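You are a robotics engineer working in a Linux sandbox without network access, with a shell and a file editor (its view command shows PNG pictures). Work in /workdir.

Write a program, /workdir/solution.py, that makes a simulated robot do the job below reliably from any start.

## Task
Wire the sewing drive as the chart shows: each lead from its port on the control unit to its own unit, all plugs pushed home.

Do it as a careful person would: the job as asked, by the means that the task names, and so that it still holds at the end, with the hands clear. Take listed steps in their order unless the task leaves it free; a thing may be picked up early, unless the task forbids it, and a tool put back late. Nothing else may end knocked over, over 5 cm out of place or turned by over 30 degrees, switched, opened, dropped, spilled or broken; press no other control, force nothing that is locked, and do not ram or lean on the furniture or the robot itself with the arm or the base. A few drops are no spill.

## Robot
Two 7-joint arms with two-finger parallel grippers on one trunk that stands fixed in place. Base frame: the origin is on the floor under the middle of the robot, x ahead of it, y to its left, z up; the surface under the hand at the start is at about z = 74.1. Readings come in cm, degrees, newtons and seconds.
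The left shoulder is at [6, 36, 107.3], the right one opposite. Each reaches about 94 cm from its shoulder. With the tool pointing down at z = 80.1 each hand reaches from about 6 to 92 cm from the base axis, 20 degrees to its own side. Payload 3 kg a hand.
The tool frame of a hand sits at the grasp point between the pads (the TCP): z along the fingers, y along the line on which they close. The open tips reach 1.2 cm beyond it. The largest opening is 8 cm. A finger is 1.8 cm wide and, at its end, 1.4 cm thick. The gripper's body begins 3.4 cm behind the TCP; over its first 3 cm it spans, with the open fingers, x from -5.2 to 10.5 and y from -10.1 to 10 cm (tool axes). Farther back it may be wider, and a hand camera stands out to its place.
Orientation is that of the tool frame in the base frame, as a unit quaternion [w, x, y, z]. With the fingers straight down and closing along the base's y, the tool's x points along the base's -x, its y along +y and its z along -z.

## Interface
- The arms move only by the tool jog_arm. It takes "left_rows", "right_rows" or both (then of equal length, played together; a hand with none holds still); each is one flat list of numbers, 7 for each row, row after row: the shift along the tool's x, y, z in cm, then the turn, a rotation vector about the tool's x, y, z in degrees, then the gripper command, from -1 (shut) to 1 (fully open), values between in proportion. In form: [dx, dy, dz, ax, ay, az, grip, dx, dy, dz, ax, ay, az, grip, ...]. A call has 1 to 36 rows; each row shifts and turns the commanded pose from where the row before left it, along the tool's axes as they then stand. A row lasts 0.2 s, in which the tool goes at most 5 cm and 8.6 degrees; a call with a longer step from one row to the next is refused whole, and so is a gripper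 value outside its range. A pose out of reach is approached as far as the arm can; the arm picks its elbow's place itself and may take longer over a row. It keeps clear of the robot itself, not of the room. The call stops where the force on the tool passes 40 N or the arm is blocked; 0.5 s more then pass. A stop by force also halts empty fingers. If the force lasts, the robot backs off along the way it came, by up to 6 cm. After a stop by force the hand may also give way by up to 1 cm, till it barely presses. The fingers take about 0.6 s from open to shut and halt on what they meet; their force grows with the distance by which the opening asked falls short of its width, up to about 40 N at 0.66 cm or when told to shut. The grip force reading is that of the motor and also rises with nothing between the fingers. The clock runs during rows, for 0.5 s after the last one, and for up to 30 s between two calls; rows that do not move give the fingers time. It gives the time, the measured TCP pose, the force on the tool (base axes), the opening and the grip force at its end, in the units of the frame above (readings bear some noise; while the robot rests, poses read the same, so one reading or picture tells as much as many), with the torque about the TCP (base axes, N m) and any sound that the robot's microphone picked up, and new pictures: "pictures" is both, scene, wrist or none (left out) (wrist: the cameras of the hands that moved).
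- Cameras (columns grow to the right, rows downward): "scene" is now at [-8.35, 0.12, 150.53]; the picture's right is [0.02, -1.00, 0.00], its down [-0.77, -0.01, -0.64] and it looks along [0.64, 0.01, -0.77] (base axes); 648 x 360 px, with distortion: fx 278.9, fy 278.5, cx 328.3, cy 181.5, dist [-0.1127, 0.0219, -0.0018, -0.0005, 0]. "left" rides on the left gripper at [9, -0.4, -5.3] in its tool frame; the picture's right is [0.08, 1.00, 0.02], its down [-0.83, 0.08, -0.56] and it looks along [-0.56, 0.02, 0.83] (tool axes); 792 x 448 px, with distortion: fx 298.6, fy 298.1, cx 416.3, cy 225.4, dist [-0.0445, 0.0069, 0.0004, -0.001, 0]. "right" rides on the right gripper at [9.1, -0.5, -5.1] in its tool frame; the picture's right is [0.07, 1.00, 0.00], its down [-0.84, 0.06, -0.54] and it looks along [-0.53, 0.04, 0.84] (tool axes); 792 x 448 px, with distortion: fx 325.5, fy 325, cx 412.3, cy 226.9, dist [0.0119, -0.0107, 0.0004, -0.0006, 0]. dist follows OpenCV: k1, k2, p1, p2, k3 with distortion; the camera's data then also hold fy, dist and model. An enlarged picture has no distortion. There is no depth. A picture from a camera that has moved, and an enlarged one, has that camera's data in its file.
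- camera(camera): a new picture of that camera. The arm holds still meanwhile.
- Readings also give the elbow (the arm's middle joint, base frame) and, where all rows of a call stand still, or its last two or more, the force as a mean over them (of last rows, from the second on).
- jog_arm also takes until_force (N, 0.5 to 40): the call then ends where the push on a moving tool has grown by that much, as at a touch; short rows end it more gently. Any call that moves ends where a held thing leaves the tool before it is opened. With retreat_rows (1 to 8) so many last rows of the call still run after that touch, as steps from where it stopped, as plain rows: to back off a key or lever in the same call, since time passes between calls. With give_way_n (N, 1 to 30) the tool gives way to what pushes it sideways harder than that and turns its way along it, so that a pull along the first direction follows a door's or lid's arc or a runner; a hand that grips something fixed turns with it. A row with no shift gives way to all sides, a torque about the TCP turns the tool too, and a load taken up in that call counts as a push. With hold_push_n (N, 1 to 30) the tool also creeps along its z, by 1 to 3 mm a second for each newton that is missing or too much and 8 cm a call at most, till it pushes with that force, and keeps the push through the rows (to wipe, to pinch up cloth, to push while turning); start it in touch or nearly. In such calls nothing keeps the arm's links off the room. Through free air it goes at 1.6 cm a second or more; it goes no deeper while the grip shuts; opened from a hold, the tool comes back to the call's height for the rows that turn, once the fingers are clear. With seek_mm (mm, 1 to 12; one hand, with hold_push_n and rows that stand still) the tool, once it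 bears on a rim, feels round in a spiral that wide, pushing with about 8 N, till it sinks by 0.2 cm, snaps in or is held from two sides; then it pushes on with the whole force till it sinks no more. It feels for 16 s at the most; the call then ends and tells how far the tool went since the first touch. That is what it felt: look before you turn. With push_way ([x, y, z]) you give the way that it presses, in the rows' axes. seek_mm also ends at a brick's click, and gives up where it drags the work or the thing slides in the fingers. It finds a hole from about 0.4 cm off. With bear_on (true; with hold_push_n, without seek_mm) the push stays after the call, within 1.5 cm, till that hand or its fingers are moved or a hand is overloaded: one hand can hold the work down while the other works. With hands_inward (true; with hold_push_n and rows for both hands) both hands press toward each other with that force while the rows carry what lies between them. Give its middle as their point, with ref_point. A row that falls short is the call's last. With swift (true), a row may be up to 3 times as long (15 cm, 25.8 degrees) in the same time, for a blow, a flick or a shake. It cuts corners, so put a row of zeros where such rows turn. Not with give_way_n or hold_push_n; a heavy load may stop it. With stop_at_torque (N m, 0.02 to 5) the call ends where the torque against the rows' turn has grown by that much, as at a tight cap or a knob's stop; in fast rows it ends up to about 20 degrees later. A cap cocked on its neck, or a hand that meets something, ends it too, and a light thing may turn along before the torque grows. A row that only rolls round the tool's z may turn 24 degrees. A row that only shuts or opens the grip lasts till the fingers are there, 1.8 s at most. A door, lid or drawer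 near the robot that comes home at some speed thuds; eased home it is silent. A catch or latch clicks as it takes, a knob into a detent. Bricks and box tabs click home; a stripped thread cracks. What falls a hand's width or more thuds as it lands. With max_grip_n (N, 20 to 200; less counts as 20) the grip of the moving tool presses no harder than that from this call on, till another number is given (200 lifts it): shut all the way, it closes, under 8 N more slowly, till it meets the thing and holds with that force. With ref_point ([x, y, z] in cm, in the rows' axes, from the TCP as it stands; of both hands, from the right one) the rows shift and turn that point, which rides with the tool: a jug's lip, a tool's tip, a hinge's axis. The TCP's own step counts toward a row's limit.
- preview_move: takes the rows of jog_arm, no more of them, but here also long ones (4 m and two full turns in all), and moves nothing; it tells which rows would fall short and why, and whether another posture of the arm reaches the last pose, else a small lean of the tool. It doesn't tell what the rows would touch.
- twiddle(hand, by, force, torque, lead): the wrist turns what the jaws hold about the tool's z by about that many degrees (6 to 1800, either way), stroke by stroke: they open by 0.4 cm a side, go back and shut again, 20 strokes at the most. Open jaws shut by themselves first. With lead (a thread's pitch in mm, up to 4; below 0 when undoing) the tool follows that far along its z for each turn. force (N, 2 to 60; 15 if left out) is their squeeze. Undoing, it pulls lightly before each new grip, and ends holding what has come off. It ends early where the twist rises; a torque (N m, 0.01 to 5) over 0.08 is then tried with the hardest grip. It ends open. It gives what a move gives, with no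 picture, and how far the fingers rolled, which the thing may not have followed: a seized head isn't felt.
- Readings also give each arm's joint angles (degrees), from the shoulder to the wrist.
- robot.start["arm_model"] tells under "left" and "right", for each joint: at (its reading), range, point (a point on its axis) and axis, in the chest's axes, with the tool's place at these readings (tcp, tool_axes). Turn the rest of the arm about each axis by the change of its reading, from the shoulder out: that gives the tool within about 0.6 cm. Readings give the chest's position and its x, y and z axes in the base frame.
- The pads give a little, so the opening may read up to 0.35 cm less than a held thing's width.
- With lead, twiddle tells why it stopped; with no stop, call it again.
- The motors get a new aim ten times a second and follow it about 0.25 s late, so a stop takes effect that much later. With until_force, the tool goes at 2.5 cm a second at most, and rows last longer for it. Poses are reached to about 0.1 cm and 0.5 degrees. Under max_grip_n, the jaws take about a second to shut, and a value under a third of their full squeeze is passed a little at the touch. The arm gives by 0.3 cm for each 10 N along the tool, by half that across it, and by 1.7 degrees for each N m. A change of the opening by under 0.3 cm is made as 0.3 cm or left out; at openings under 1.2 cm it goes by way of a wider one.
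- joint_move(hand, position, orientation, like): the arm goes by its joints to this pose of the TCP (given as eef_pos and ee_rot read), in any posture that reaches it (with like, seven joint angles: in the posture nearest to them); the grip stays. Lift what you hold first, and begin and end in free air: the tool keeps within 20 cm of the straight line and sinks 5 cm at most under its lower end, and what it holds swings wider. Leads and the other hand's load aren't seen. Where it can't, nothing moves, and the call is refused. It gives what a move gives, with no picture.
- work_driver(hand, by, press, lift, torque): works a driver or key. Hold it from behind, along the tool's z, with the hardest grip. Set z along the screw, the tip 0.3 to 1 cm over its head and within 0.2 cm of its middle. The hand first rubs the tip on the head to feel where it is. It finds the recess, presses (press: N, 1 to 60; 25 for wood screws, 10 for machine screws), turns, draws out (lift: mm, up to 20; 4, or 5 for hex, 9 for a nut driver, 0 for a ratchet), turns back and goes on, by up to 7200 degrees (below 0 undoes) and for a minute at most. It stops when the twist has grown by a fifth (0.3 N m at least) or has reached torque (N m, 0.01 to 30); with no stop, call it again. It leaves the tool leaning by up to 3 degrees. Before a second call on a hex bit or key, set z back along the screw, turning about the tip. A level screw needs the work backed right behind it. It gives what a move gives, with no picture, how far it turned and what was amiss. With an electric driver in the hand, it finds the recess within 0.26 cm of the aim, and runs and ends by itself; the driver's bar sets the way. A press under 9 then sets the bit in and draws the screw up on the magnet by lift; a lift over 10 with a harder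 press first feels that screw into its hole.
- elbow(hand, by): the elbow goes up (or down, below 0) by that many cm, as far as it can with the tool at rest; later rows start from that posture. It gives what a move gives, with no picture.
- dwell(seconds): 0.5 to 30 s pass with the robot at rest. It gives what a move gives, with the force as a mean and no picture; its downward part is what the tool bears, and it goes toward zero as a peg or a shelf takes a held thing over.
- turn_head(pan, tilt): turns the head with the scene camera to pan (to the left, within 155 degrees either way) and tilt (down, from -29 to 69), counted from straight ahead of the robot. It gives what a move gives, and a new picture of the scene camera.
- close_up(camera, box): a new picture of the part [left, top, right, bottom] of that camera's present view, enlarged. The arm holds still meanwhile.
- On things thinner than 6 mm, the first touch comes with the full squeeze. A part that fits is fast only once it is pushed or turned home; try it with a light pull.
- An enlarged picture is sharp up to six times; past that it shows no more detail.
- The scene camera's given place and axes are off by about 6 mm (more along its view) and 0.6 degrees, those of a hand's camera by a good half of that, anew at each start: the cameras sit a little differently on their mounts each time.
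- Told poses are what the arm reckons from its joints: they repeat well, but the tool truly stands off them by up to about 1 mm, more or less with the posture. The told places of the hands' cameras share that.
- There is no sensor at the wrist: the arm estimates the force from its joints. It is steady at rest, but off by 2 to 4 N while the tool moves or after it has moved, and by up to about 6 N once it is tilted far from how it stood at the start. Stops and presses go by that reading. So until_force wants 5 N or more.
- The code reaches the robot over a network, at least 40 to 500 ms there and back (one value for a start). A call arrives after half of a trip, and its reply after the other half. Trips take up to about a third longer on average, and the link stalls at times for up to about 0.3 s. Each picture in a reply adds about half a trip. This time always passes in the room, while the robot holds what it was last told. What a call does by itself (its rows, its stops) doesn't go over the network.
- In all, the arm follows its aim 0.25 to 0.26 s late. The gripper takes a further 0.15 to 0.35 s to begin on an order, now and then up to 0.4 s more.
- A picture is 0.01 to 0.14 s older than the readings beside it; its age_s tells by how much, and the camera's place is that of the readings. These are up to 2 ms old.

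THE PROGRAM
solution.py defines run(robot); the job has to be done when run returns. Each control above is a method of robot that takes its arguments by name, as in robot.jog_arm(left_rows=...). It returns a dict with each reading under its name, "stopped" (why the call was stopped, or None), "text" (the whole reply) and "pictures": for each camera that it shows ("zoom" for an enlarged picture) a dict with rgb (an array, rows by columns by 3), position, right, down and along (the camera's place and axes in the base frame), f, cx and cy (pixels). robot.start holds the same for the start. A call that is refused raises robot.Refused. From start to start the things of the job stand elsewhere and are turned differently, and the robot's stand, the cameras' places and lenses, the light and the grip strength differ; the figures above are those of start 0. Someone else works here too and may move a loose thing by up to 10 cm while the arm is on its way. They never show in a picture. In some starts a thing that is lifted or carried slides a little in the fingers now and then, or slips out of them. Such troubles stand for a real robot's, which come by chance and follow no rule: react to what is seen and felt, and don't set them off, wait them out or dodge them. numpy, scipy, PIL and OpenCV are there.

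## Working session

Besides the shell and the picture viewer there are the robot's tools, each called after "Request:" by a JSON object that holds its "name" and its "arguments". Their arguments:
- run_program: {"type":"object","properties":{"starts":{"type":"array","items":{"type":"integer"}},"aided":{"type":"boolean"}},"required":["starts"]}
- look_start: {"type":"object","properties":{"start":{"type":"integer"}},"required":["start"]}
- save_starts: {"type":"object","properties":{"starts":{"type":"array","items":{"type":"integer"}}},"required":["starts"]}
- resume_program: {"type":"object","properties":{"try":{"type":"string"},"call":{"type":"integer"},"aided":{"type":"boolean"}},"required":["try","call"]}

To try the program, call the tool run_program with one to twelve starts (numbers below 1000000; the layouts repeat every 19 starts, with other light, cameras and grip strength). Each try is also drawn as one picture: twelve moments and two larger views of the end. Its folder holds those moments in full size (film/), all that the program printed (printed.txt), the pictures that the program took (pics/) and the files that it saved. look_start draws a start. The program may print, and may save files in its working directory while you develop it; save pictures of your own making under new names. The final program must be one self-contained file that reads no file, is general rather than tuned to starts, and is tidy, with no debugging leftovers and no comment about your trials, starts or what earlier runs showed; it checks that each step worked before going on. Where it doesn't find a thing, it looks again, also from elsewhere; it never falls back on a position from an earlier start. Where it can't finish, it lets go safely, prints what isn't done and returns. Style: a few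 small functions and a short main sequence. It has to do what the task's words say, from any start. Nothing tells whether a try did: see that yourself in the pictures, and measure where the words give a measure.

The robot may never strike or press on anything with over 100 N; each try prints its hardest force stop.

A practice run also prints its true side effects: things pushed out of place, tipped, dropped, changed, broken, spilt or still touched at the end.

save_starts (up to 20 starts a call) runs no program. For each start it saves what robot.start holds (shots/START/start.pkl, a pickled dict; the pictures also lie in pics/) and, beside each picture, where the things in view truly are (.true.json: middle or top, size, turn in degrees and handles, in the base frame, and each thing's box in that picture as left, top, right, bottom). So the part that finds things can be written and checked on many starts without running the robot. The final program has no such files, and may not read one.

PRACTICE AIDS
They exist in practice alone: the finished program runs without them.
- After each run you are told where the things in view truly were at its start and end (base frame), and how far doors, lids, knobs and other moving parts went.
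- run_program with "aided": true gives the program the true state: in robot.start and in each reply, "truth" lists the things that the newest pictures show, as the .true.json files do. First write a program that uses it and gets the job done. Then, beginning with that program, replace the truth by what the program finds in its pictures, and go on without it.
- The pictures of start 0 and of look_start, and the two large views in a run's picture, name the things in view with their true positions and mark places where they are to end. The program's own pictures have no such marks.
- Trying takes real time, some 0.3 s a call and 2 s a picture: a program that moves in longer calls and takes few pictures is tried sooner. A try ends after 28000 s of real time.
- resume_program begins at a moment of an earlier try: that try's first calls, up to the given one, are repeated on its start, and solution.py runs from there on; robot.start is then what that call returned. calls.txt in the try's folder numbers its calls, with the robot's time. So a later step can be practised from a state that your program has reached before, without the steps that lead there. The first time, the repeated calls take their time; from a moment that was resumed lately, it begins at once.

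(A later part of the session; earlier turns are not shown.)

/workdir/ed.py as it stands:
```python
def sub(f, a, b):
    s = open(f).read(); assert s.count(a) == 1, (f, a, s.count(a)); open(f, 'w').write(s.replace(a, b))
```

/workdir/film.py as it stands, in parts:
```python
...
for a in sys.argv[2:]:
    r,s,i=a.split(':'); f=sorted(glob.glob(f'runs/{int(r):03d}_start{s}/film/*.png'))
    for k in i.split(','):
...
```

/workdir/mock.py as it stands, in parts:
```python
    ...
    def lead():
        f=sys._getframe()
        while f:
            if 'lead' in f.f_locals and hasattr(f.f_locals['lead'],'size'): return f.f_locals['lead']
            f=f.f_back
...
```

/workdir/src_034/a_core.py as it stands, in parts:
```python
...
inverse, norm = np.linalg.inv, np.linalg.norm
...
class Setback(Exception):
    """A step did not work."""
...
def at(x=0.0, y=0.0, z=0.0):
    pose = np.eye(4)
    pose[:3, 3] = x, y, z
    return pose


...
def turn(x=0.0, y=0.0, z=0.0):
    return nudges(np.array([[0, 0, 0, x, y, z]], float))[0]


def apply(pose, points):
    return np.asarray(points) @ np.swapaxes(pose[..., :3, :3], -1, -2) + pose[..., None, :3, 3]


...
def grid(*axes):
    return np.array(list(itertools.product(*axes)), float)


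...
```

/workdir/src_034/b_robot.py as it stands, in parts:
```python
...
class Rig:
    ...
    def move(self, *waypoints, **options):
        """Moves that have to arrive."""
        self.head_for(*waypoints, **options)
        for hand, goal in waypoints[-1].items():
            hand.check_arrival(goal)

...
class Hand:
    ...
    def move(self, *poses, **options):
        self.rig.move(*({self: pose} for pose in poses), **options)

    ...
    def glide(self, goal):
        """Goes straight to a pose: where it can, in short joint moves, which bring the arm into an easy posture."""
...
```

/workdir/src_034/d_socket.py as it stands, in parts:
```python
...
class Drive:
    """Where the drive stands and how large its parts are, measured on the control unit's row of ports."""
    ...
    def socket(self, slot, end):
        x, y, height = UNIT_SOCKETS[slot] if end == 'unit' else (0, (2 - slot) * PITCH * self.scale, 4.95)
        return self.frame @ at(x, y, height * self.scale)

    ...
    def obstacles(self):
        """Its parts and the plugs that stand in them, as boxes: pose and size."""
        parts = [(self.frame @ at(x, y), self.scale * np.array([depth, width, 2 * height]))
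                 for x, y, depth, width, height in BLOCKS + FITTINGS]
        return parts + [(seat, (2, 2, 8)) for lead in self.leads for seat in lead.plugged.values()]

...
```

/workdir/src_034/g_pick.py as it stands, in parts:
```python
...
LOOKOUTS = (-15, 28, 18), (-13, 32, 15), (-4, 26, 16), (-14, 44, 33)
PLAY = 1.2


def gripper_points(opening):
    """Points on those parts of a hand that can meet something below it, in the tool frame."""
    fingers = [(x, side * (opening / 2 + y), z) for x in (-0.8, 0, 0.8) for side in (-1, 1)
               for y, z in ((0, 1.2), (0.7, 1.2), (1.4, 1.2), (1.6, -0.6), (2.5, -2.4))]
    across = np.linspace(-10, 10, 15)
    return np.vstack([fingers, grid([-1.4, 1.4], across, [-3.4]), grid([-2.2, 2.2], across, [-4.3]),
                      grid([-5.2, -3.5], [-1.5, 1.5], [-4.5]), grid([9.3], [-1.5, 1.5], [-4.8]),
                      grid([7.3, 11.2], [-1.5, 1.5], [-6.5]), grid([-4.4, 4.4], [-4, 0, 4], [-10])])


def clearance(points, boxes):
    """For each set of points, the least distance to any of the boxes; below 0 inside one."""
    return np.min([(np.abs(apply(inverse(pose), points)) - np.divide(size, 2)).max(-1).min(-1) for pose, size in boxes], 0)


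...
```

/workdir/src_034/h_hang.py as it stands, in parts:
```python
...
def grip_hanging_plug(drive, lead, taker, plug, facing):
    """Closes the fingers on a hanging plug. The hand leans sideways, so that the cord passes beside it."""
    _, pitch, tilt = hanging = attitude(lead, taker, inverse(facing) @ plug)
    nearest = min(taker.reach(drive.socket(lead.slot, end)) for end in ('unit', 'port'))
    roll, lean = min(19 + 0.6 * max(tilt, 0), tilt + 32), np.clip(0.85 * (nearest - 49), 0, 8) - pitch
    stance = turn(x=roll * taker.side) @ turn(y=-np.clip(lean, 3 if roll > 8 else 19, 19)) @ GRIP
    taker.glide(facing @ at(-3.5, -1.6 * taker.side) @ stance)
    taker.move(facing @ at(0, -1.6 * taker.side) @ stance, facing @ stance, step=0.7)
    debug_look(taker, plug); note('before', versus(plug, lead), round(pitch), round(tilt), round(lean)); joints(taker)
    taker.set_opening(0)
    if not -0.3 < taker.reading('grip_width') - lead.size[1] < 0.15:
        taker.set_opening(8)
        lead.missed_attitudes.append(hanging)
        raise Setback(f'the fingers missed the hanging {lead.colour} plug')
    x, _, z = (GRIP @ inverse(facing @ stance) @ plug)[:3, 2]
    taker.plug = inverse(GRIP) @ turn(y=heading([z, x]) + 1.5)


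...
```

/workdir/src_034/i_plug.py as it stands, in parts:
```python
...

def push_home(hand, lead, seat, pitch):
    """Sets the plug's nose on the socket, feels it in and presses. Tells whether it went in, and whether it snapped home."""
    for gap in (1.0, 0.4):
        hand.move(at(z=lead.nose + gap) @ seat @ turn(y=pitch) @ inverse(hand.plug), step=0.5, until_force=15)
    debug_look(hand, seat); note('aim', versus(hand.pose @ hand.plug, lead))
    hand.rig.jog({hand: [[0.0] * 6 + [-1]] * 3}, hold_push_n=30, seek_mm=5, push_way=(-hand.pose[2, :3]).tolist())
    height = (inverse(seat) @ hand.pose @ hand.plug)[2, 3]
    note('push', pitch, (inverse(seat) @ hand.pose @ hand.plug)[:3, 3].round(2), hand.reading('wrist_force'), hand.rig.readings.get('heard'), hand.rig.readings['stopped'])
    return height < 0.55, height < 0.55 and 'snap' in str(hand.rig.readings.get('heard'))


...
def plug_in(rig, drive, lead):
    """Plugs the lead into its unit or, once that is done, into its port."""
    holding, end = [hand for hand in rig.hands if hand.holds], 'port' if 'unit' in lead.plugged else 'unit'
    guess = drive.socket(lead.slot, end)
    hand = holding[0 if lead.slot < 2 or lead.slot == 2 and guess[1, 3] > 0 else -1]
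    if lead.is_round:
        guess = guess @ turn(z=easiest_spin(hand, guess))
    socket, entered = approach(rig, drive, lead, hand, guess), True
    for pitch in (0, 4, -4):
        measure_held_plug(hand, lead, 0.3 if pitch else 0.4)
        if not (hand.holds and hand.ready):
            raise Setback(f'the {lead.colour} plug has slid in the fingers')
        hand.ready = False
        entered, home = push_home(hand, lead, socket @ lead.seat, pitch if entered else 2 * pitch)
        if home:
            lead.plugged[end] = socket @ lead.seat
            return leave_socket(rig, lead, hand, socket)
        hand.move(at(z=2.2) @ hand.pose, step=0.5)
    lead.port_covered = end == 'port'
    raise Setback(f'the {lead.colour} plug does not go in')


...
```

```bash
cd /workdir && python - <<'E'
from ed import sub
sub('src/h_hang.py', '''    taker.glide(facing @ at(-3.5, -1.6 * taker.side) @ stance)
''', '''    slide = np.clip(max(-tilt, -pitch - 15) / 45, 0, 0.6)  # A plug that hangs askew slides on as the fingers right it.
    facing = at(*-slide * plug[:3, 2]) @ facing
    taker.glide(facing @ at(-3.5, -1.6 * taker.side) @ stance)
''')
sub('src/g_pick.py', '''PLAY = 1.2
''', '''PLAY = 1.2
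CAMERA_CORNERS = np.vstack([grid([9.3], [-1.5, 1.5], [-4.8]), grid([7.3, 11.2], [-1.5, 1.5], [-6.5])])
''')
sub('src/g_pick.py', '''                      grid([-5.2, -3.5], [-1.5, 1.5], [-4.5]), grid([9.3], [-1.5, 1.5], [-4.8]),
                      grid([7.3, 11.2], [-1.5, 1.5], [-6.5]), grid([-4.4, 4.4], [-4, 0, 4], [-10])])
''', '''                      grid([-5.2, -3.5], [-1.5, 1.5], [-4.5]), grid([-4.4, 4.4], [-4, 0, 4], [-10]), CAMERA_CORNERS])
''')
sub('src/i_plug.py', '''def push_home(hand, lead, seat, pitch):
    """Sets the plug's nose on the socket, feels it in and presses. Tells whether it went in, and whether it snapped home."""
    for gap in (1.0, 0.4):
        hand.move(at(z=lead.nose + gap) @ seat @ turn(y=pitch) @ inverse(hand.plug), step=0.5, until_force=15)
''', '''def push_home(hand, drive, lead, seat, pitch):
    """Sets the plug's nose on the socket, feels it in and presses. Tells whether it went in, and whether it snapped home."""
    home = seat @ turn(y=pitch) @ inverse(hand.plug)
    if clearance(apply(home, CAMERA_CORNERS), drive.obstacles()) < 0.4:
        raise Setback(f'this grip on the {lead.colour} plug leaves no room for the camera')
    for gap in (1.0, 0.4):
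        hand.move(at(z=lead.nose + gap) @ home, step=0.5, until_force=15)
''')
sub('src/i_plug.py', 'push_home(hand, lead, socket @', 'push_home(hand, drive, lead, socket @')
E
./mk.sh && timeout 400 python -W ignore mock.py 0.2 3 2>&1 | tail -4; python final.py; python - <<'E'
import numpy as np, solution as S
from types import SimpleNamespace as N
for k in (0.95, 1.1):
    d = S.Drive.__new__(S.Drive); d.scale = k; d.frame = np.eye(4)
    for slot in range(5):
        d.leads = [N(plugged={e: d.socket(s, e) @ S.at(z=1.35*k) for e in ('unit','port') if s != slot}) for s in range(5)]
        for end in ('unit','port'):
            print(k, slot, end, [round(min(S.clearance(S.apply(d.socket(slot,end) @ S.turn(z=sp) @ S.at(z=1.35*k) @ S.turn(y=-sl) @ S.GRIP, S.CAMERA_CORNERS), d.obstacles()) for sp in ((-30,0,30) if slot in (0,4) else (0,))),1).item() for sl in (-22,0,8,12,16,19,27)])
E
```

```text
0 9 0 ['Not done: the drive or its chart was not found, so no lead is plugged in.'] 
1 1229 17 [] 
2 1190 13 [] 
never called: ['shows_cord_on_port', 'gaps_in', 'blobs', 'lying_plugs', 'upright_bars', 'read_chart', 'on_chart', 'unplug', 'save_log', 'save_log']
1166 lines, longest 130
0.95 0 unit [5.1, 5.9, 6.2, 6.3, 6.3, 6.3, 6.0]
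0.95 0 port [5.1, 4.2, 3.8, 3.9, 3.9, 3.9, 3.5]
0.95 1 unit [6.5, 6.5, 6.5, 6.5, 6.5, 6.5, 6.5]
0.95 1 port [5.8, 5.6, 5.9, 6.0, 6.0, 6.0, 5.6]
0.95 2 unit [1.4, 1.1, 1.1, 0.5, -0.3, -0.9, -2.1]
0.95 2 port [5.8, 5.6, 5.9, 6.0, 6.0, 6.0, 5.6]
0.95 3 unit [7.5, 7.5, 7.5, 7.5, 7.5, 7.5, 7.5]
0.95 3 port [5.8, 5.6, 5.9, 6.0, 6.0, 6.0, 5.6]
0.95 4 unit [5.3, 5.7, 6.0, 6.1, 6.1, 6.1, 5.8]
0.95 4 port [5.1, 4.2, 3.8, 3.9, 3.9, 3.9, 3.5]
1.1 0 unit [5.1, 5.4, 5.6, 5.7, 5.7, 5.7, 5.4]
1.1 0 port [5.1, 3.8, 3.3, 3.3, 3.4, 3.4, 3.0]
1.1 1 unit [5.0, 5.0, 5.0, 5.0, 5.0, 5.0, 5.0]
1.1 1 port [6.0, 5.0, 5.4, 5.4, 5.5, 5.5, 5.1]
1.1 2 unit [1.7, 1.7, 1.6, 0.9, 0.1, -0.6, -2.1]
1.1 2 port [6.0, 5.0, 5.4, 5.4, 5.5, 5.5, 5.1]
1.1 3 unit [6.0, 6.0, 6.0, 6.0, 6.0, 6.0, 6.0]
1.1 3 port [6.0, 5.0, 5.4, 5.4, 5.5, 5.5, 5.1]
1.1 4 unit [5.3, 5.1, 5.4, 5.5, 5.5, 5.5, 5.2]
1.1 4 port [5.1, 3.8, 3.3, 3.3, 3.4, 3.4, 3.0]
```

```bash
cd /workdir && cp solution.py final_044.py && cp -r src src_044; diff final_034.py solution.py
```

```text
634a635
> CAMERA_CORNERS = np.vstack([grid([9.3], [-1.5, 1.5], [-4.8]), grid([7.3, 11.2], [-1.5, 1.5], [-6.5])])
643,644c644
<                       grid([-5.2, -3.5], [-1.5, 1.5], [-4.5]), grid([9.3], [-1.5, 1.5], [-4.8]),
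<                       grid([7.3, 11.2], [-1.5, 1.5], [-6.5]), grid([-4.4, 4.4], [-4, 0, 4], [-10])])
---
>                       grid([-5.2, -3.5], [-1.5, 1.5], [-4.5]), grid([-4.4, 4.4], [-4, 0, 4], [-10]), CAMERA_CORNERS])
875a876,877
>     slide = np.clip(max(-tilt, -pitch - 15) / 45, 0, 0.6)  # A plug that hangs askew slides on as the fingers right it.
>     facing = at(*-slide * plug[:3, 2]) @ facing
944c946
< def push_home(hand, lead, seat, pitch):
---
> def push_home(hand, drive, lead, seat, pitch):
945a948,950
>     home = seat @ turn(y=pitch) @ inverse(hand.plug)
>     if clearance(apply(home, CAMERA_CORNERS), drive.obstacles()) < 0.4:
>         raise Setback(f'this grip on the {lead.colour} plug leaves no room for the camera')
947c952
<         hand.move(at(z=lead.nose + gap) @ seat @ turn(y=pitch) @ inverse(hand.plug), step=0.5, until_force=15)
---
>         hand.move(at(z=lead.nose + gap) @ home, step=0.5, until_force=15)
982c987
<         entered, home = push_home(hand, lead, socket @ lead.seat, pitch if entered else 2 * pitch)
---
>         entered, home = push_home(hand, drive, lead, socket @ lead.seat, pitch if entered else 2 * pitch)
```

Request:
{"name": "run_program", "arguments": {"starts": [112,113,114,115,116,117,118,120,125,128,130,121], "aided": false}}

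```text
start 112: the program ran to its end; ended at 1129 s after 627 calls; force stops 0; side effects: none; picture: runs/044_start112/film.png
truly, at the start (base frame, cm): red lead middle [49.7, -29.1, 74.8]; red plug middle [43.3, -19.9, 75.3], turned 22.0 degrees; red plug middle [48.5, -16.2, 75.3], turned -4.0 degrees; green lead middle [41.3, -1.0, 74.8]; green plug middle [36.5, -12.6, 75.3], turned -23.0 degrees; green plug middle [40.7, -12.8, 75.3], turned 0.0 degrees; yellow lead middle [35.2, 31.5, 74.8]; yellow plug middle [33.9, 16.7, 75.3], turned 7.0 degrees; yellow plug middle [42.4, 23.7, 75.3], turned 4.0 degrees; blue lead middle [42.1, 33.2, 75.1]; blue plug middle [44.2, 21.1, 75.3], turned -10.0 degrees; blue plug middle [51.8, 25.2, 75.3], turned 41.0 degrees; white lead middle [30.8, -31.5, 74.1]; white plug middle [34.6, -21.8, 75.2], turned -53.0 degrees; white plug middle [38.5, -21.1, 75.2], turned -33.0 degrees; wiring chart middle [82.0, 36.0, 86.8], turned -84.0 degrees
truly, at the end (base frame, cm): red lead middle [61.9, 18.2, 84.6]; red plug middle [52.4, 9.4, 81.4], turned 113.0 degrees; red plug middle [58.8, 29.5, 80.8], turned 95.0 degrees; green lead middle [62.2, 9.4, 85.0]; green plug middle [58.6, 18.5, 80.1], turned -92.0 degrees; green plug middle [52.3, 5.2, 81.2], turned -91.0 degrees; yellow lead middle [60.9, -4.1, 84.3]; yellow plug middle [52.1, 1.1, 81.2], turned -91.0 degrees; yellow plug middle [61.5, 1.0, 82.2], turned -91.0 degrees; blue lead middle [58.6, -8.6, 81.1]; blue plug middle [58.0, -17.5, 79.1], turned -90.0 degrees; blue plug middle [52.1, -3.1, 81.2], turned -91.0 degrees; white lead middle [57.6, -16.7, 82.5]; white plug middle [52.0, -7.2, 81.4], turned 150.0 degrees; white plug middle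 [57.6, -29.0, 79.8], turned 79.0 degrees; wiring chart middle [82.0, 36.0, 86.8], turned -84.0 degrees

start 113: the program ran to its end; ended at 1210 s after 641 calls; force stops 0; side effects: none; picture: runs/044_start113/film.png
truly, at the start (base frame, cm): red lead middle [52.4, -21.1, 73.8]; red plug middle [49.0, -10.1, 74.2], turned -5.0 degrees; red plug middle [55.1, -8.7, 74.2], turned 14.0 degrees; green lead middle [46.1, 19.9, 73.8]; green plug middle [38.8, 10.1, 74.2], turned -26.0 degrees; green plug middle [43.1, 8.0, 74.2], turned -26.0 degrees; yellow lead middle [37.0, 40.9, 73.9]; yellow plug middle [37.3, 28.6, 74.2], turned 12.0 degrees; yellow plug middle [41.9, 29.7, 74.2], turned 14.0 degrees; blue lead middle [44.3, 41.4, 74.1]; blue plug middle [50.2, 34.6, 74.2], turned 72.0 degrees; blue plug middle [54.0, 32.4, 74.2], turned 22.0 degrees; white lead middle [42.1, -22.1, 73.8]; white plug middle [40.4, -11.4, 74.2], turned -15.0 degrees; white plug middle [46.0, -9.6, 74.2], turned -8.0 degrees
truly, at the end (base frame, cm): red lead middle [59.0, 25.8, 82.2]; red plug middle [58.5, 37.3, 79.5], turned 86.0 degrees; red plug middle [53.6, 16.2, 80.0], turned 47.0 degrees; green lead middle [63.6, 17.4, 83.8]; green plug middle [59.2, 26.3, 78.8], turned -86.0 degrees; green plug middle [53.9, 12.2, 79.9], turned -86.0 degrees; yellow lead middle [63.7, 3.8, 82.8]; yellow plug middle [63.6, 9.1, 80.8], turned -86.0 degrees; yellow plug middle [54.1, 8.4, 79.8], turned -86.0 degrees; blue lead middle [62.5, -1.1, 81.9]; blue plug middle [61.7, -9.6, 77.8], turned -86.0 degrees; blue plug middle [54.3, 4.5, 79.8], turned -86.0 degrees; white lead middle [60.3, -10.6, 81.6]; white plug middle [54.6, 0.6, 80.0], turned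 93.0 degrees; white plug middle [62.3, -21.1, 78.5], turned 29.0 degrees
Setback: stopped in row 11 (left hand): the force on the tool changed by as much as was asked; the commanded pose now lies on the row's line, as far along as the tool got.

start 114: the program ran to its end; ended at 1468 s after 724 calls; force stops 0; side effects: none; picture: runs/044_start114/film.png
truly, at the start (base frame, cm): red lead middle [61.5, -37.4, 74.4]; red plug middle [59.1, -26.1, 74.8], turned 21.0 degrees; red plug middle [67.7, -26.3, 74.8], turned -31.0 degrees; green lead middle [52.0, 8.7, 74.4]; green plug middle [52.1, -1.3, 74.8], turned 2.0 degrees; green plug middle [55.4, -2.3, 74.8], turned 7.0 degrees; yellow lead middle [51.7, 30.4, 74.5]; yellow plug middle [48.1, 19.1, 74.8], turned 2.0 degrees; yellow plug middle [52.3, 18.1, 74.8], turned -8.0 degrees; blue lead middle [58.7, 27.2, 74.6]; blue plug middle [59.5, 17.5, 74.8], turned -14.0 degrees; blue plug middle [60.2, 14.5, 74.8], turned -14.0 degrees; white lead middle [45.7, -33.0, 74.4]; white plug middle [45.7, -22.3, 74.8], turned -24.0 degrees; white plug middle [48.8, -20.7, 74.8], turned -6.0 degrees
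truly, at the end (base frame, cm): red lead middle [73.2, 15.1, 82.8]; red plug middle [63.7, 6.7, 80.4], turned 109.0 degrees; red plug middle [70.7, 27.4, 79.9], turned 79.0 degrees; green lead middle [70.9, 6.5, 81.1]; green plug middle [63.7, 2.9, 80.2], turned -91.0 degrees; green plug middle [70.4, 16.4, 79.2], turned -91.0 degrees; yellow lead middle [71.7, 2.8, 80.6]; yellow plug middle [73.3, -1.1, 81.2], turned -90.0 degrees; yellow plug middle [63.6, -0.9, 80.2], turned -91.0 degrees; blue lead middle [72.4, -9.4, 84.0]; blue plug middle [63.6, -4.7, 80.2], turned 89.0 degrees; blue plug middle [69.7, -19.5, 78.2], turned 90.0 degrees; white lead middle [72.6, -18.2, 84.3]; white plug middle [69.6, -31.0, 78.9], turned 81.0 degrees; white plug middle [63.4, -8.5, 80.3], turned 98.0 degrees
Setback: the hanging blue plug is not to be seen.
Setback: the hanging blue plug is not to be seen.
Setback: the hanging blue plug is not to be seen.

start 115: the program ran to its end; ended at 1300 s after 670 calls; force stops 0; side effects: none; picture: runs/044_start115/film.png
truly, at the start (base frame, cm): red lead middle [71.3, -41.0, 74.7]; red plug middle [63.3, -34.2, 75.0], turned 49.0 degrees; red plug middle [66.1, -29.2, 75.0], turned 26.0 degrees; green lead middle [54.3, 4.3, 74.7]; green plug middle [54.5, -8.1, 75.0], turned -4.0 degrees; green plug middle [59.3, -5.8, 75.0], turned 10.0 degrees; yellow lead middle [58.0, 27.4, 74.7]; yellow plug middle [56.1, 15.4, 75.0], turned 6.0 degrees; yellow plug middle [64.7, 16.3, 75.0], turned 20.0 degrees; blue lead middle [81.9, 12.7, 78.0]; blue plug middle [73.8, 3.7, 75.0], turned -10.0 degrees; blue plug middle [84.4, 3.3, 75.0], turned 15.0 degrees; white lead middle [51.5, -39.4, 74.7];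 white plug middle [50.0, -26.8, 75.0], turned 0.0 degrees; white plug middle [55.7, -28.9, 75.0], turned -9.0 degrees; wiring chart middle [101.6, 12.0, 88.2], turned -90.0 degrees
truly, at the end (base frame, cm): red lead middle [79.6, 8.3, 83.5]; red plug middle [69.8, -0.5, 80.5], turned 101.0 degrees; green lead middle [76.4, 0.9, 80.8]; green plug middle [69.7, -4.1, 80.3], turned -90.0 degrees; green plug middle [76.4, 9.7, 79.5], turned -91.0 degrees; yellow lead middle [79.0, -2.8, 82.6]; yellow plug middle [69.7, -7.8, 80.3], turned -90.0 degrees; yellow plug middle [79.6, -7.9, 81.2], turned -90.0 degrees; blue lead middle [77.8, -17.3, 79.1]; blue plug middle [69.6, -11.4, 80.3], turned 89.0 degrees; blue plug middle [76.0, -26.3, 78.5], turned 90.0 degrees; white lead middle [74.4, -25.9, 82.4]; white plug middle [69.6, -15.1, 80.4], turned 84.0 degrees; white plug middle [76.1, -37.8, 79.0], turned 21.0 degrees

start 116: the program ran to its end; ended at 1344 s after 615 calls; force stops 0; side effects: none; picture: runs/044_start116/film.png
truly, at the start (base frame, cm): red lead middle [57.1, -34.1, 74.4]; red plug middle [53.6, -22.0, 74.9], turned 8.0 degrees; red plug middle [57.4, -22.7, 74.9], turned 18.0 degrees; green lead middle [44.6, 15.8, 74.4]; green plug middle [42.1, 1.4, 74.9], turned 8.0 degrees; green plug middle [47.0, 8.0, 74.9], turned 0.0 degrees; yellow lead middle [42.9, 37.9, 74.4]; yellow plug middle [41.0, 27.3, 74.9], turned 35.0 degrees; yellow plug middle [45.2, 25.6, 74.9], turned -9.0 degrees; blue lead middle [55.8, 36.7, 74.4]; blue plug middle [48.4, 28.2, 74.9], turned -17.0 degrees; blue plug middle [55.1, 22.9, 74.9], turned -5.0 degrees; white lead middle [40.1, -22.4, 74.3]; white plug middle [46.8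, -11.7, 74.9], turned -54.0 degrees; white plug middle [47.2, -14.3, 74.9], turned -24.0 degrees
truly, at the end (base frame, cm): red lead middle [62.8, 21.3, 83.1]; red plug middle [62.3, 32.7, 80.4], turned 97.0 degrees; red plug middle [57.4, 12.0, 80.9], turned 30.0 degrees; green lead middle [66.5, 12.3, 85.2]; green plug middle [62.9, 21.7, 79.7], turned -87.0 degrees; green plug middle [57.5, 8.0, 80.7], turned -86.0 degrees; yellow lead middle [67.2, -0.7, 83.8]; yellow plug middle [67.1, 4.4, 81.8], turned -87.0 degrees; yellow plug middle [57.7, 3.9, 80.7], turned -87.0 degrees; blue lead middle [68.1, -4.8, 85.1]; blue plug middle [57.9, -0.2, 80.7], turned -87.0 degrees; blue plug middle [64.9, -14.3, 78.6], turned -88.0 degrees; white lead middle [67.9, -13.1, 84.7]; white plug middle [65.3, -25.7, 79.3], turned 80.0 degrees; white plug middle [58.2, -4.3, 80.9], turned 102.0 degrees

start 117: the program ran to its end; ended at 1117 s after 626 calls; force stops 0; side effects: none; picture: runs/044_start117/film.png
truly, at the start (base frame, cm): red lead middle [50.6, -38.4, 74.1]; red plug middle [54.3, -26.9, 74.5], turned -30.0 degrees; red plug middle [58.5, -29.3, 74.5], turned -29.0 degrees; green lead middle [49.0, 1.3, 74.1]; green plug middle [47.6, -8.8, 74.5], turned 22.0 degrees; green plug middle [54.5, -11.7, 74.5], turned 19.0 degrees; yellow lead middle [50.7, 18.1, 74.1]; yellow plug middle [47.4, 6.1, 74.5], turned 1.0 degrees; yellow plug middle [52.4, 6.2, 74.5], turned -4.0 degrees; blue lead middle [59.2, 17.8, 74.1]; blue plug middle [57.1, 3.9, 74.5], turned -1.0 degrees; blue plug middle [67.3, 9.4, 74.5], turned 3.0 degrees; white lead middle [41.3, -45.0, 74.1]; white plug middle [43.0, -33.0, 74.5], turned -46.0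 degrees; white plug middle [50.8, -36.7, 74.5], turned -27.0 degrees; wiring chart middle [97.5, 14.9, 87.0], turned -98.0 degrees
truly, at the end (base frame, cm): red lead middle [72.7, 3.0, 83.6]; red plug middle [62.5, -4.9, 80.1], turned 74.0 degrees; red plug middle [70.7, 15.3, 79.7], turned 92.0 degrees; green lead middle [69.1, -4.3, 80.6]; green plug middle [62.1, -8.7, 80.0], turned -95.0 degrees; green plug middle [69.7, 4.4, 79.0], turned -95.0 degrees; yellow lead middle [70.1, -9.1, 80.4]; yellow plug middle [71.5, -13.3, 80.9], turned -95.0 degrees; yellow plug middle [61.9, -12.5, 80.0], turned -95.0 degrees; blue lead middle [71.1, -22.3, 83.2]; blue plug middle [61.5, -16.4, 80.0], turned -95.0 degrees; blue plug middle [66.7, -31.5, 78.0], turned -94.0 degrees; white lead middle [69.6, -30.6, 84.1]; white plug middle [65.8, -43.0, 78.7], turned 69.0 degrees; white plug middle [61.2, -20.2, 80.1], turned 98.0 degrees

start 118: the program ran to its end; ended at 1241 s after 612 calls; force stops 0; side effects: none; picture: runs/044_start118/film.png
truly, at the start (base frame, cm): red lead middle [51.7, -33.3, 73.4]; red plug middle [53.2, -21.3, 73.8], turned -19.0 degrees; red plug middle [57.8, -22.9, 73.8], turned -19.0 degrees; green lead middle [49.2, -0.2, 73.4]; green plug middle [40.2, -7.1, 73.8], turned -42.0 degrees; green plug middle [41.9, -10.8, 73.8], turned -41.0 degrees; yellow lead middle [47.9, 28.5, 73.5]; yellow plug middle [52.5, 17.8, 73.8], turned 37.0 degrees; yellow plug middle [46.2, 16.8, 73.8], turned -10.0 degrees; blue lead middle [59.3, 26.7, 73.4]; blue plug middle [56.2, 13.3, 73.8], turned -13.0 degrees; blue plug middle [63.2, 16.5, 73.8], turned -3.0 degrees; white lead middle [50.0, -40.8, 73.5];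 white plug middle [41.8, -32.6, 73.8], turned 40.0 degrees; white plug middle [46.1, -28.8, 73.8], turned 43.0 degrees
truly, at the end (base frame, cm): red lead middle [71.5, 11.3, 82.9]; red plug middle [61.1, 3.7, 79.7], turned 79.0 degrees; red plug middle [69.5, 23.4, 79.2], turned 85.0 degrees; green lead middle [67.8, 3.9, 79.8]; green plug middle [60.6, -0.2, 79.5], turned -97.0 degrees; green plug middle [68.3, 12.5, 78.5], turned -96.0 degrees; yellow lead middle [69.8, 0.1, 82.5]; yellow plug middle [60.2, -4.2, 79.5], turned -96.0 degrees; yellow plug middle [69.6, -5.3, 80.5], turned -96.0 degrees; blue lead middle [69.1, -14.5, 82.7]; blue plug middle [59.7, -8.2, 79.5], turned -96.0 degrees; blue plug middle [64.3, -23.3, 77.5], turned -96.0 degrees; white lead middle [62.2, -22.8, 81.3]; white plug middle [59.3, -12.2, 79.7], turned 77.0 degrees; white plug middle [63.0, -34.7, 78.1], turned 25.0 degrees

start 120: the program ran to its end; ended at 1269 s after 686 calls; force stops 0; side effects: none; picture: runs/044_start120/film.png
truly, at the start (base frame, cm): red lead middle [50.2, -51.0, 74.0]; red plug middle [46.9, -38.6, 74.4], turned 0.0 degrees; red plug middle [51.7, -40.0, 74.4], turned 25.0 degrees; green lead middle [37.2, -9.7, 74.0]; green plug middle [37.1, -19.7, 74.4], turned 32.0 degrees; green plug middle [41.4, -22.7, 74.4], turned 25.0 degrees; yellow lead middle [36.9, 21.9, 74.0]; yellow plug middle [35.5, 10.0, 74.4], turned -2.0 degrees; yellow plug middle [41.0, 10.0, 74.4], turned 17.0 degrees; blue lead middle [44.1, 18.5, 74.2]; blue plug middle [49.5, 4.5, 74.4], turned 12.0 degrees; blue plug middle [52.4, 14.6, 74.4], turned 19.0 degrees; white lead middle [44.1, -41.0, 74.0]; white plug middle [37.7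, -32.9, 74.4], turned 63.0 degrees; white plug middle [45.6, -30.8, 74.4], turned 69.0 degrees; wiring chart middle [81.6, 10.1, 86.1], turned -78.0 degrees
truly, at the end (base frame, cm): red lead middle [59.7, 3.2, 82.4]; red plug middle [59.0, 14.8, 80.0], turned 80.0 degrees; red plug middle [53.1, -5.5, 80.6], turned 34.0 degrees; green lead middle [56.7, -4.3, 82.2]; green plug middle [53.1, -9.6, 80.4], turned -90.0 degrees; green plug middle [59.1, 3.8, 79.3], turned -89.0 degrees; yellow lead middle [60.9, -9.9, 80.8]; yellow plug middle [62.5, -13.6, 81.4], turned -89.0 degrees; yellow plug middle [53.2, -13.7, 80.4], turned -89.0 degrees; blue lead middle [63.5, -23.2, 83.3]; blue plug middle [53.3, -17.9, 80.4], turned -89.0 degrees; blue plug middle [59.5, -32.2, 78.3], turned -89.0 degrees; white lead middle [58.8, -31.3, 80.7]; white plug middle [53.3, -22.0, 80.5], turned 169.0 degrees; white plug middle [59.4, -43.7, 79.0], turned 86.0 degrees

start 125: the program ran to its end; ended at 1626 s after 737 calls; force stops 0; side effects: none; picture: runs/044_start125/film.png
truly, at the start (base frame, cm): red lead middle [66.2, -50.1, 74.1]; red plug middle [61.3, -38.9, 74.5], turned 44.0 degrees; red plug middle [65.6, -38.7, 74.6], turned 22.0 degrees; green lead middle [53.2, -5.9, 74.0]; green plug middle [50.7, -16.1, 74.5], turned 46.0 degrees; green plug middle [58.5, -18.5, 74.5], turned 4.0 degrees; yellow lead middle [62.0, 18.4, 74.7]; yellow plug middle [52.0, 11.3, 74.5], turned -61.0 degrees; yellow plug middle [58.9, 8.3, 74.8], turned -13.0 degrees; blue lead middle [65.9, 18.8, 74.2]; blue plug middle [61.9, 5.6, 74.5], turned -5.0 degrees; blue plug middle [71.1, 7.9, 74.5], turned 3.0 degrees; white lead middle [54.3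, -40.9, 74.0]; white plug middle [51.5, -28.7, 74.5], turned -8.0 degrees; white plug middle [60.0, -29.3, 74.5], turned -8.0 degrees
truly, at the end (base frame, cm): red lead middle [77.4, 3.2, 83.1]; red plug middle [67.7, -4.6, 80.7], turned 111.0 degrees; red plug middle [75.0, 15.0, 80.2], turned 58.0 degrees; green lead middle [76.0, -4.4, 80.9]; green plug middle [67.3, -8.8, 80.5], turned -94.0 degrees; green plug middle [74.3, 4.0, 79.4], turned -94.0 degrees; yellow lead middle [76.7, -9.8, 85.1]; yellow plug middle [67.0, -13.0, 80.5], turned -94.0 degrees; yellow plug middle [76.2, -13.5, 81.6], turned -94.0 degrees; blue lead middle [74.3, -21.1, 84.7]; blue plug middle [71.7, -31.9, 78.4], turned 86.0 degrees; blue plug middle [66.7, -17.2, 80.5], turned 86.0 degrees; white lead middle [74.4, -30.0, 83.6]; white plug middle [70.7, -43.3, 79.1], turned 77.0 degrees; white plug middle [66.4, -21.4, 80.7], turned 165.0 degrees
Setback: the hanging blue plug is not to be seen.
Setback: the white plug does not go in.

start 128: the program ran to its end; ended at 1278 s after 698 calls; force stops 0; side effects: none; picture: runs/044_start128/film.png
truly, at the start (base frame, cm): red lead middle [37.9, -46.3, 74.7]; red plug middle [47.8, -36.6, 75.1], turned -59.0 degrees; red plug middle [47.3, -43.5, 75.1], turned -65.0 degrees; green lead middle [40.9, -8.8, 74.7]; green plug middle [39.0, -21.6, 75.1], turned -6.0 degrees; green plug middle [43.8, -19.5, 75.1], turned -10.0 degrees; yellow lead middle [39.8, 17.1, 74.7]; yellow plug middle [37.4, 6.6, 75.1], turned 8.0 degrees; yellow plug middle [39.7, 4.1, 75.1], turned -2.0 degrees; blue lead middle [55.0, 19.9, 74.8]; blue plug middle [45.8, 10.5, 75.1], turned -31.0 degrees; blue plug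 middle [54.7, 7.6, 75.2], turned -22.0 degrees; white lead middle [28.1, -46.5, 74.6]; white plug middle [33.5, -35.1, 75.1], turned -31.0 degrees; white plug middle [35.9, -38.5, 75.1], turned -31.0 degrees; wiring chart middle [83.0, 11.5, 87.6], turned -100.0 degrees
truly, at the end (base frame, cm): red lead middle [56.2, -0.5, 80.9]; red plug middle [59.1, 10.8, 80.3], turned 81.0 degrees; red plug middle [50.8, -9.3, 80.8], turned 35.0 degrees; green lead middle [57.5, -8.5, 81.2]; green plug middle [50.3, -13.1, 80.6], turned -96.0 degrees; green plug middle [58.1, -0.2, 79.6], turned -95.0 degrees; yellow lead middle [59.5, -12.6, 83.7]; yellow plug middle [50.0, -17.0, 80.6], turned -95.0 degrees; yellow plug middle [59.6, -17.9, 81.6], turned -95.0 degrees; blue lead middle [59.1, -27.0, 83.8]; blue plug middle [49.7, -20.8, 80.6], turned -95.0 degrees; blue plug middle [54.6, -36.0, 78.7], turned -95.0 degrees; white lead middle [54.2, -35.6, 82.3]; white plug middle [49.3, -24.6, 80.8], turned 133.0 degrees; white plug middle [53.6, -47.4, 79.3], turned 99.0 degrees
Setback: stopped in row 9 (right hand): the held thing left the tool; the commanded pose is now the measured one.

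start 130: the program ran to its end; ended at 1332 s after 740 calls; force stops 0; side effects: none; picture: runs/044_start130/film.png
truly, at the start (base frame, cm): red lead middle [51.6, -40.1, 74.3]; red plug middle [47.8, -28.3, 74.6], turned 27.0 degrees; red plug middle [52.3, -29.0, 74.6], turned 16.0 degrees; green lead middle [41.2, 3.3, 74.3]; green plug middle [42.5, -5.4, 74.6], turned 18.0 degrees; green plug middle [45.4, -7.2, 74.6], turned 4.0 degrees; yellow lead middle [35.1, 26.1, 74.3]; yellow plug middle [35.2, 15.8, 74.6], turned 20.0 degrees; yellow plug middle [39.4, 13.6, 74.6], turned 17.0 degrees; blue lead middle [51.0, 21.0, 74.3]; blue plug middle [44.2, 14.4, 74.6], turned 2.0 degrees; blue plug middle [49.9, 6.6, 74.6], turned -12.0 degrees; white lead middle [47.2, -35.7, 74.5]; white plug middle [40.3, -27.0, 74.6], turned 22.0 degrees; white plug middle [45.2, -23.0, 74.6], turned 14.0 degrees; wiring chart middle [86.6, 22.3, 87.2], turned -80.0 degrees
truly, at the end (base frame, cm): red lead middle [61.6, 8.3, 83.2]; red plug middle [53.1, -1.6, 80.0], turned 87.0 degrees; red plug middle [57.5, 20.2, 79.6], turned 104.0 degrees; green lead middle [59.8, -0.5, 80.6]; green plug middle [53.5, -5.2, 79.9], turned -83.0 degrees; green plug middle [58.6, 9.3, 78.9], turned -84.0 degrees; yellow lead middle [61.7, -5.1, 80.8]; yellow plug middle [63.8, -7.8, 80.8], turned -83.0 degrees; yellow plug middle [53.9, -8.8, 79.9], turned -84.0 degrees; blue lead middle [64.8, -16.2, 82.8]; blue plug middle [54.3, -12.5, 79.9], turned -84.0 degrees; blue plug middle [62.4, -26.5, 78.0], turned -84.0 degrees; white lead middle [60.0, -26.0, 82.9]; white plug middle [54.6, -16.1, 80.1], turned 90.0 degrees; white plug middle [63.8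, -37.9, 78.6], turned 33.0 degrees
Setback: the blue plug does not go in.

start 121: the program ran to its end; ended at 1215 s after 668 calls; force stops 0; side effects: none; picture: runs/044_start121/film.png
truly, at the start (base frame, cm): red lead middle [43.0, -40.7, 75.3]; red plug middle [49.7, -30.2, 75.6], turned -56.0 degrees; red plug middle [51.5, -34.4, 75.6], turned -35.0 degrees; green lead middle [42.5, -4.2, 75.2]; green plug middle [44.5, -5.6, 75.6], turned 12.0 degrees; green plug middle [48.3, -15.1, 75.6], turned -5.0 degrees; yellow lead middle [44.3, 22.5, 75.3]; yellow plug middle [39.9, 10.1, 75.6], turned -12.0 degrees; yellow plug middle [44.8, 11.9, 75.6], turned -19.0 degrees; blue lead middle [48.2, 18.1, 75.2]; blue plug middle [42.4, 7.9, 75.6], turned -3.0 degrees; blue plug middle [51.7, 5.3, 75.6], turned 10.0 degrees; white lead middle [43.1, -32.0, 75.2]; white plug middle [42.0, -20.6, 75.6], turned -12.0 degrees; white plug middle [43.9, -20.5, 75.6], turned 12.0 degrees; wiring chart middle [84.6, 19.9, 87.4], turned -96.0 degrees
truly, at the end (base frame, cm): red lead middle [63.1, 4.8, 83.2]; red plug middle [64.0, 16.2, 80.4], turned 78.0 degrees; red plug middle [56.1, -4.6, 80.9], turned 42.0 degrees; green lead middle [62.5, -3.4, 80.2]; green plug middle [55.9, -8.2, 80.7], turned -93.0 degrees; green plug middle [63.4, 5.2, 79.8], turned -93.0 degrees; yellow lead middle [64.3, -8.5, 81.3]; yellow plug middle [65.6, -12.5, 81.7], turned -93.0 degrees; yellow plug middle [55.7, -11.7, 80.8], turned -93.0 degrees; blue lead middle [65.2, -21.3, 83.8]; blue plug middle [55.4, -15.4, 80.7], turned -93.0 degrees; blue plug middle [61.1, -30.7, 78.9], turned -93.0 degrees; white lead middle [63.7, -29.4, 85.2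]; white plug middle [60.6, -42.1, 79.5], turned 76.0 degrees; white plug middle [55.2, -19.0, 80.9], turned 95.0 degrees; wiring chart middle [84.6, 19.9, 87.4], turned -96.0 degrees
```

```bash
cd /workdir; python - <<'E'
import cv2, numpy as np, glob
rows=[]
for s in (112,113,114,115,116,117,118,120,125,128,130,121):
    d=f'runs/044_start{s}'
    end=cv2.imread(sorted(glob.glob(d+'/film/*.png'))[-1]); h,w=end.shape[:2]
    end=cv2.resize(end[:h*55//100, w//4:w*3//4],(375,230),interpolation=cv2.INTER_AREA)
    cv2.putText(end,str(s),(4,222),0,0.6,(0,255,255),2); rows.append(end)
top=np.vstack([np.hstack(rows[i:i+4]) for i in (0,4,8)])
P=sorted(glob.glob('runs/044_start115/pics/*_zoom.png'),key=lambda p:int(p.split('/')[-1].split('_')[0]))[-10:]
z=[cv2.resize(cv2.imread(p),(300,170),interpolation=cv2.INTER_AREA) for p in P]
cv2.imwrite('v/a.png',np.vstack([top,np.hstack(z[:5]),np.hstack(z[5:])]))
E
cmp solution.py final_044.py && cmp solution.py runs/044_start121/solution.py && echo "solution.py is the tested file"; grep -n -i -E "open\(|pickle|truth|debug|note\(|trial" solution.py; cat runs/044_start*/printed.txt | grep -c "Not done"
```

```text
solution.py is the tested file
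0
```

View /workdir/v/a.png

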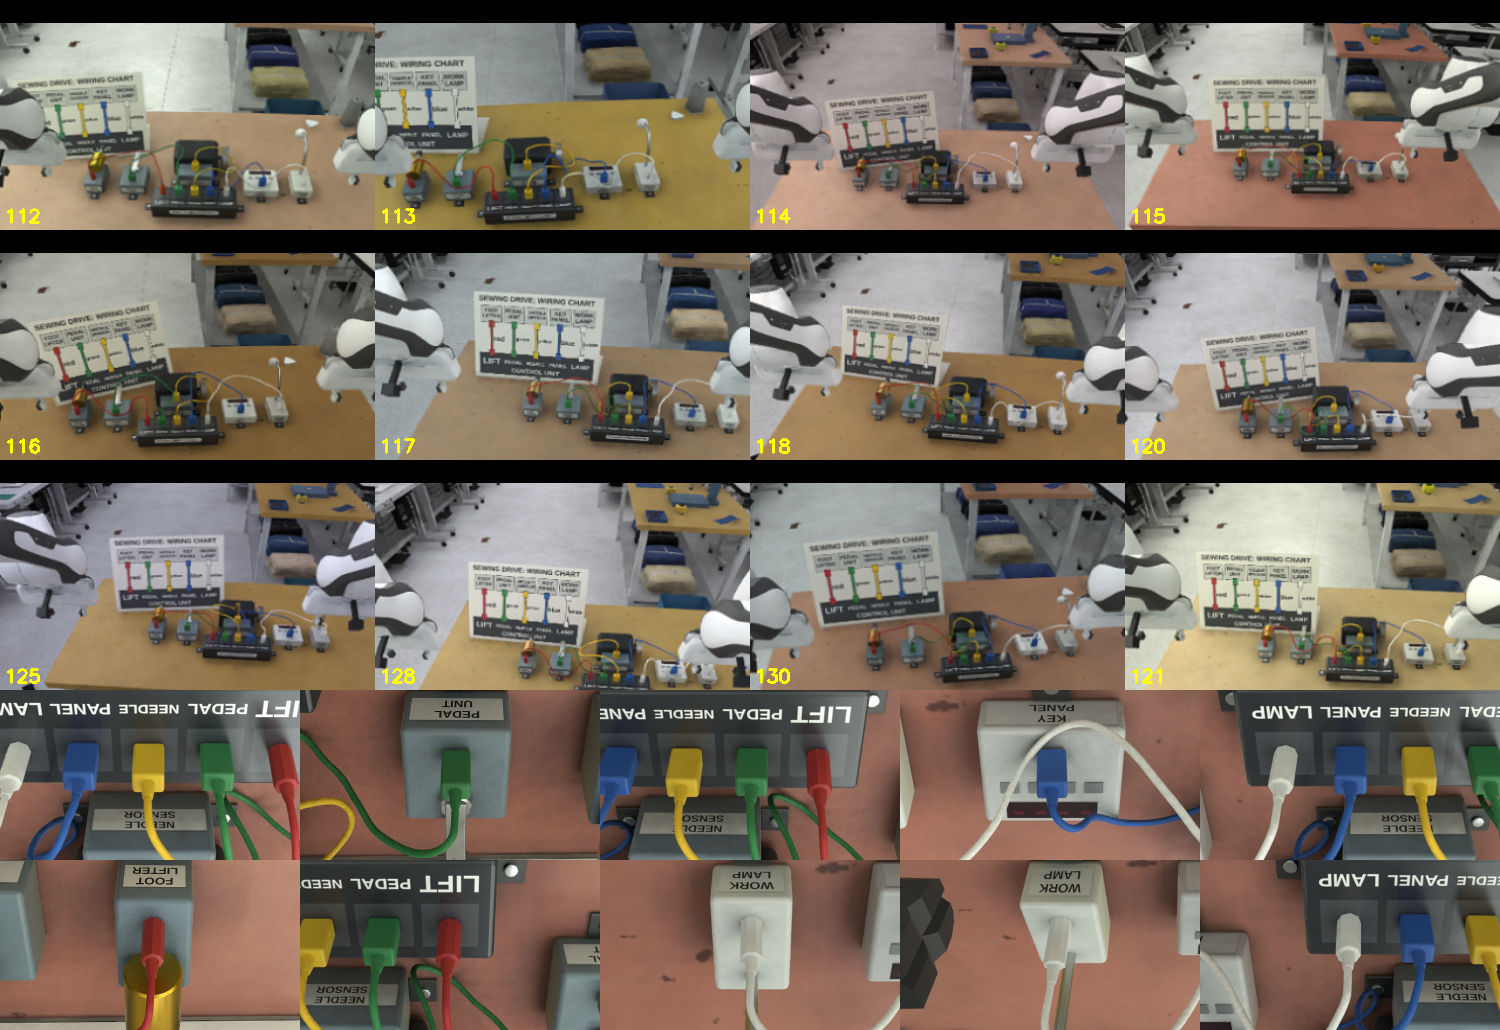

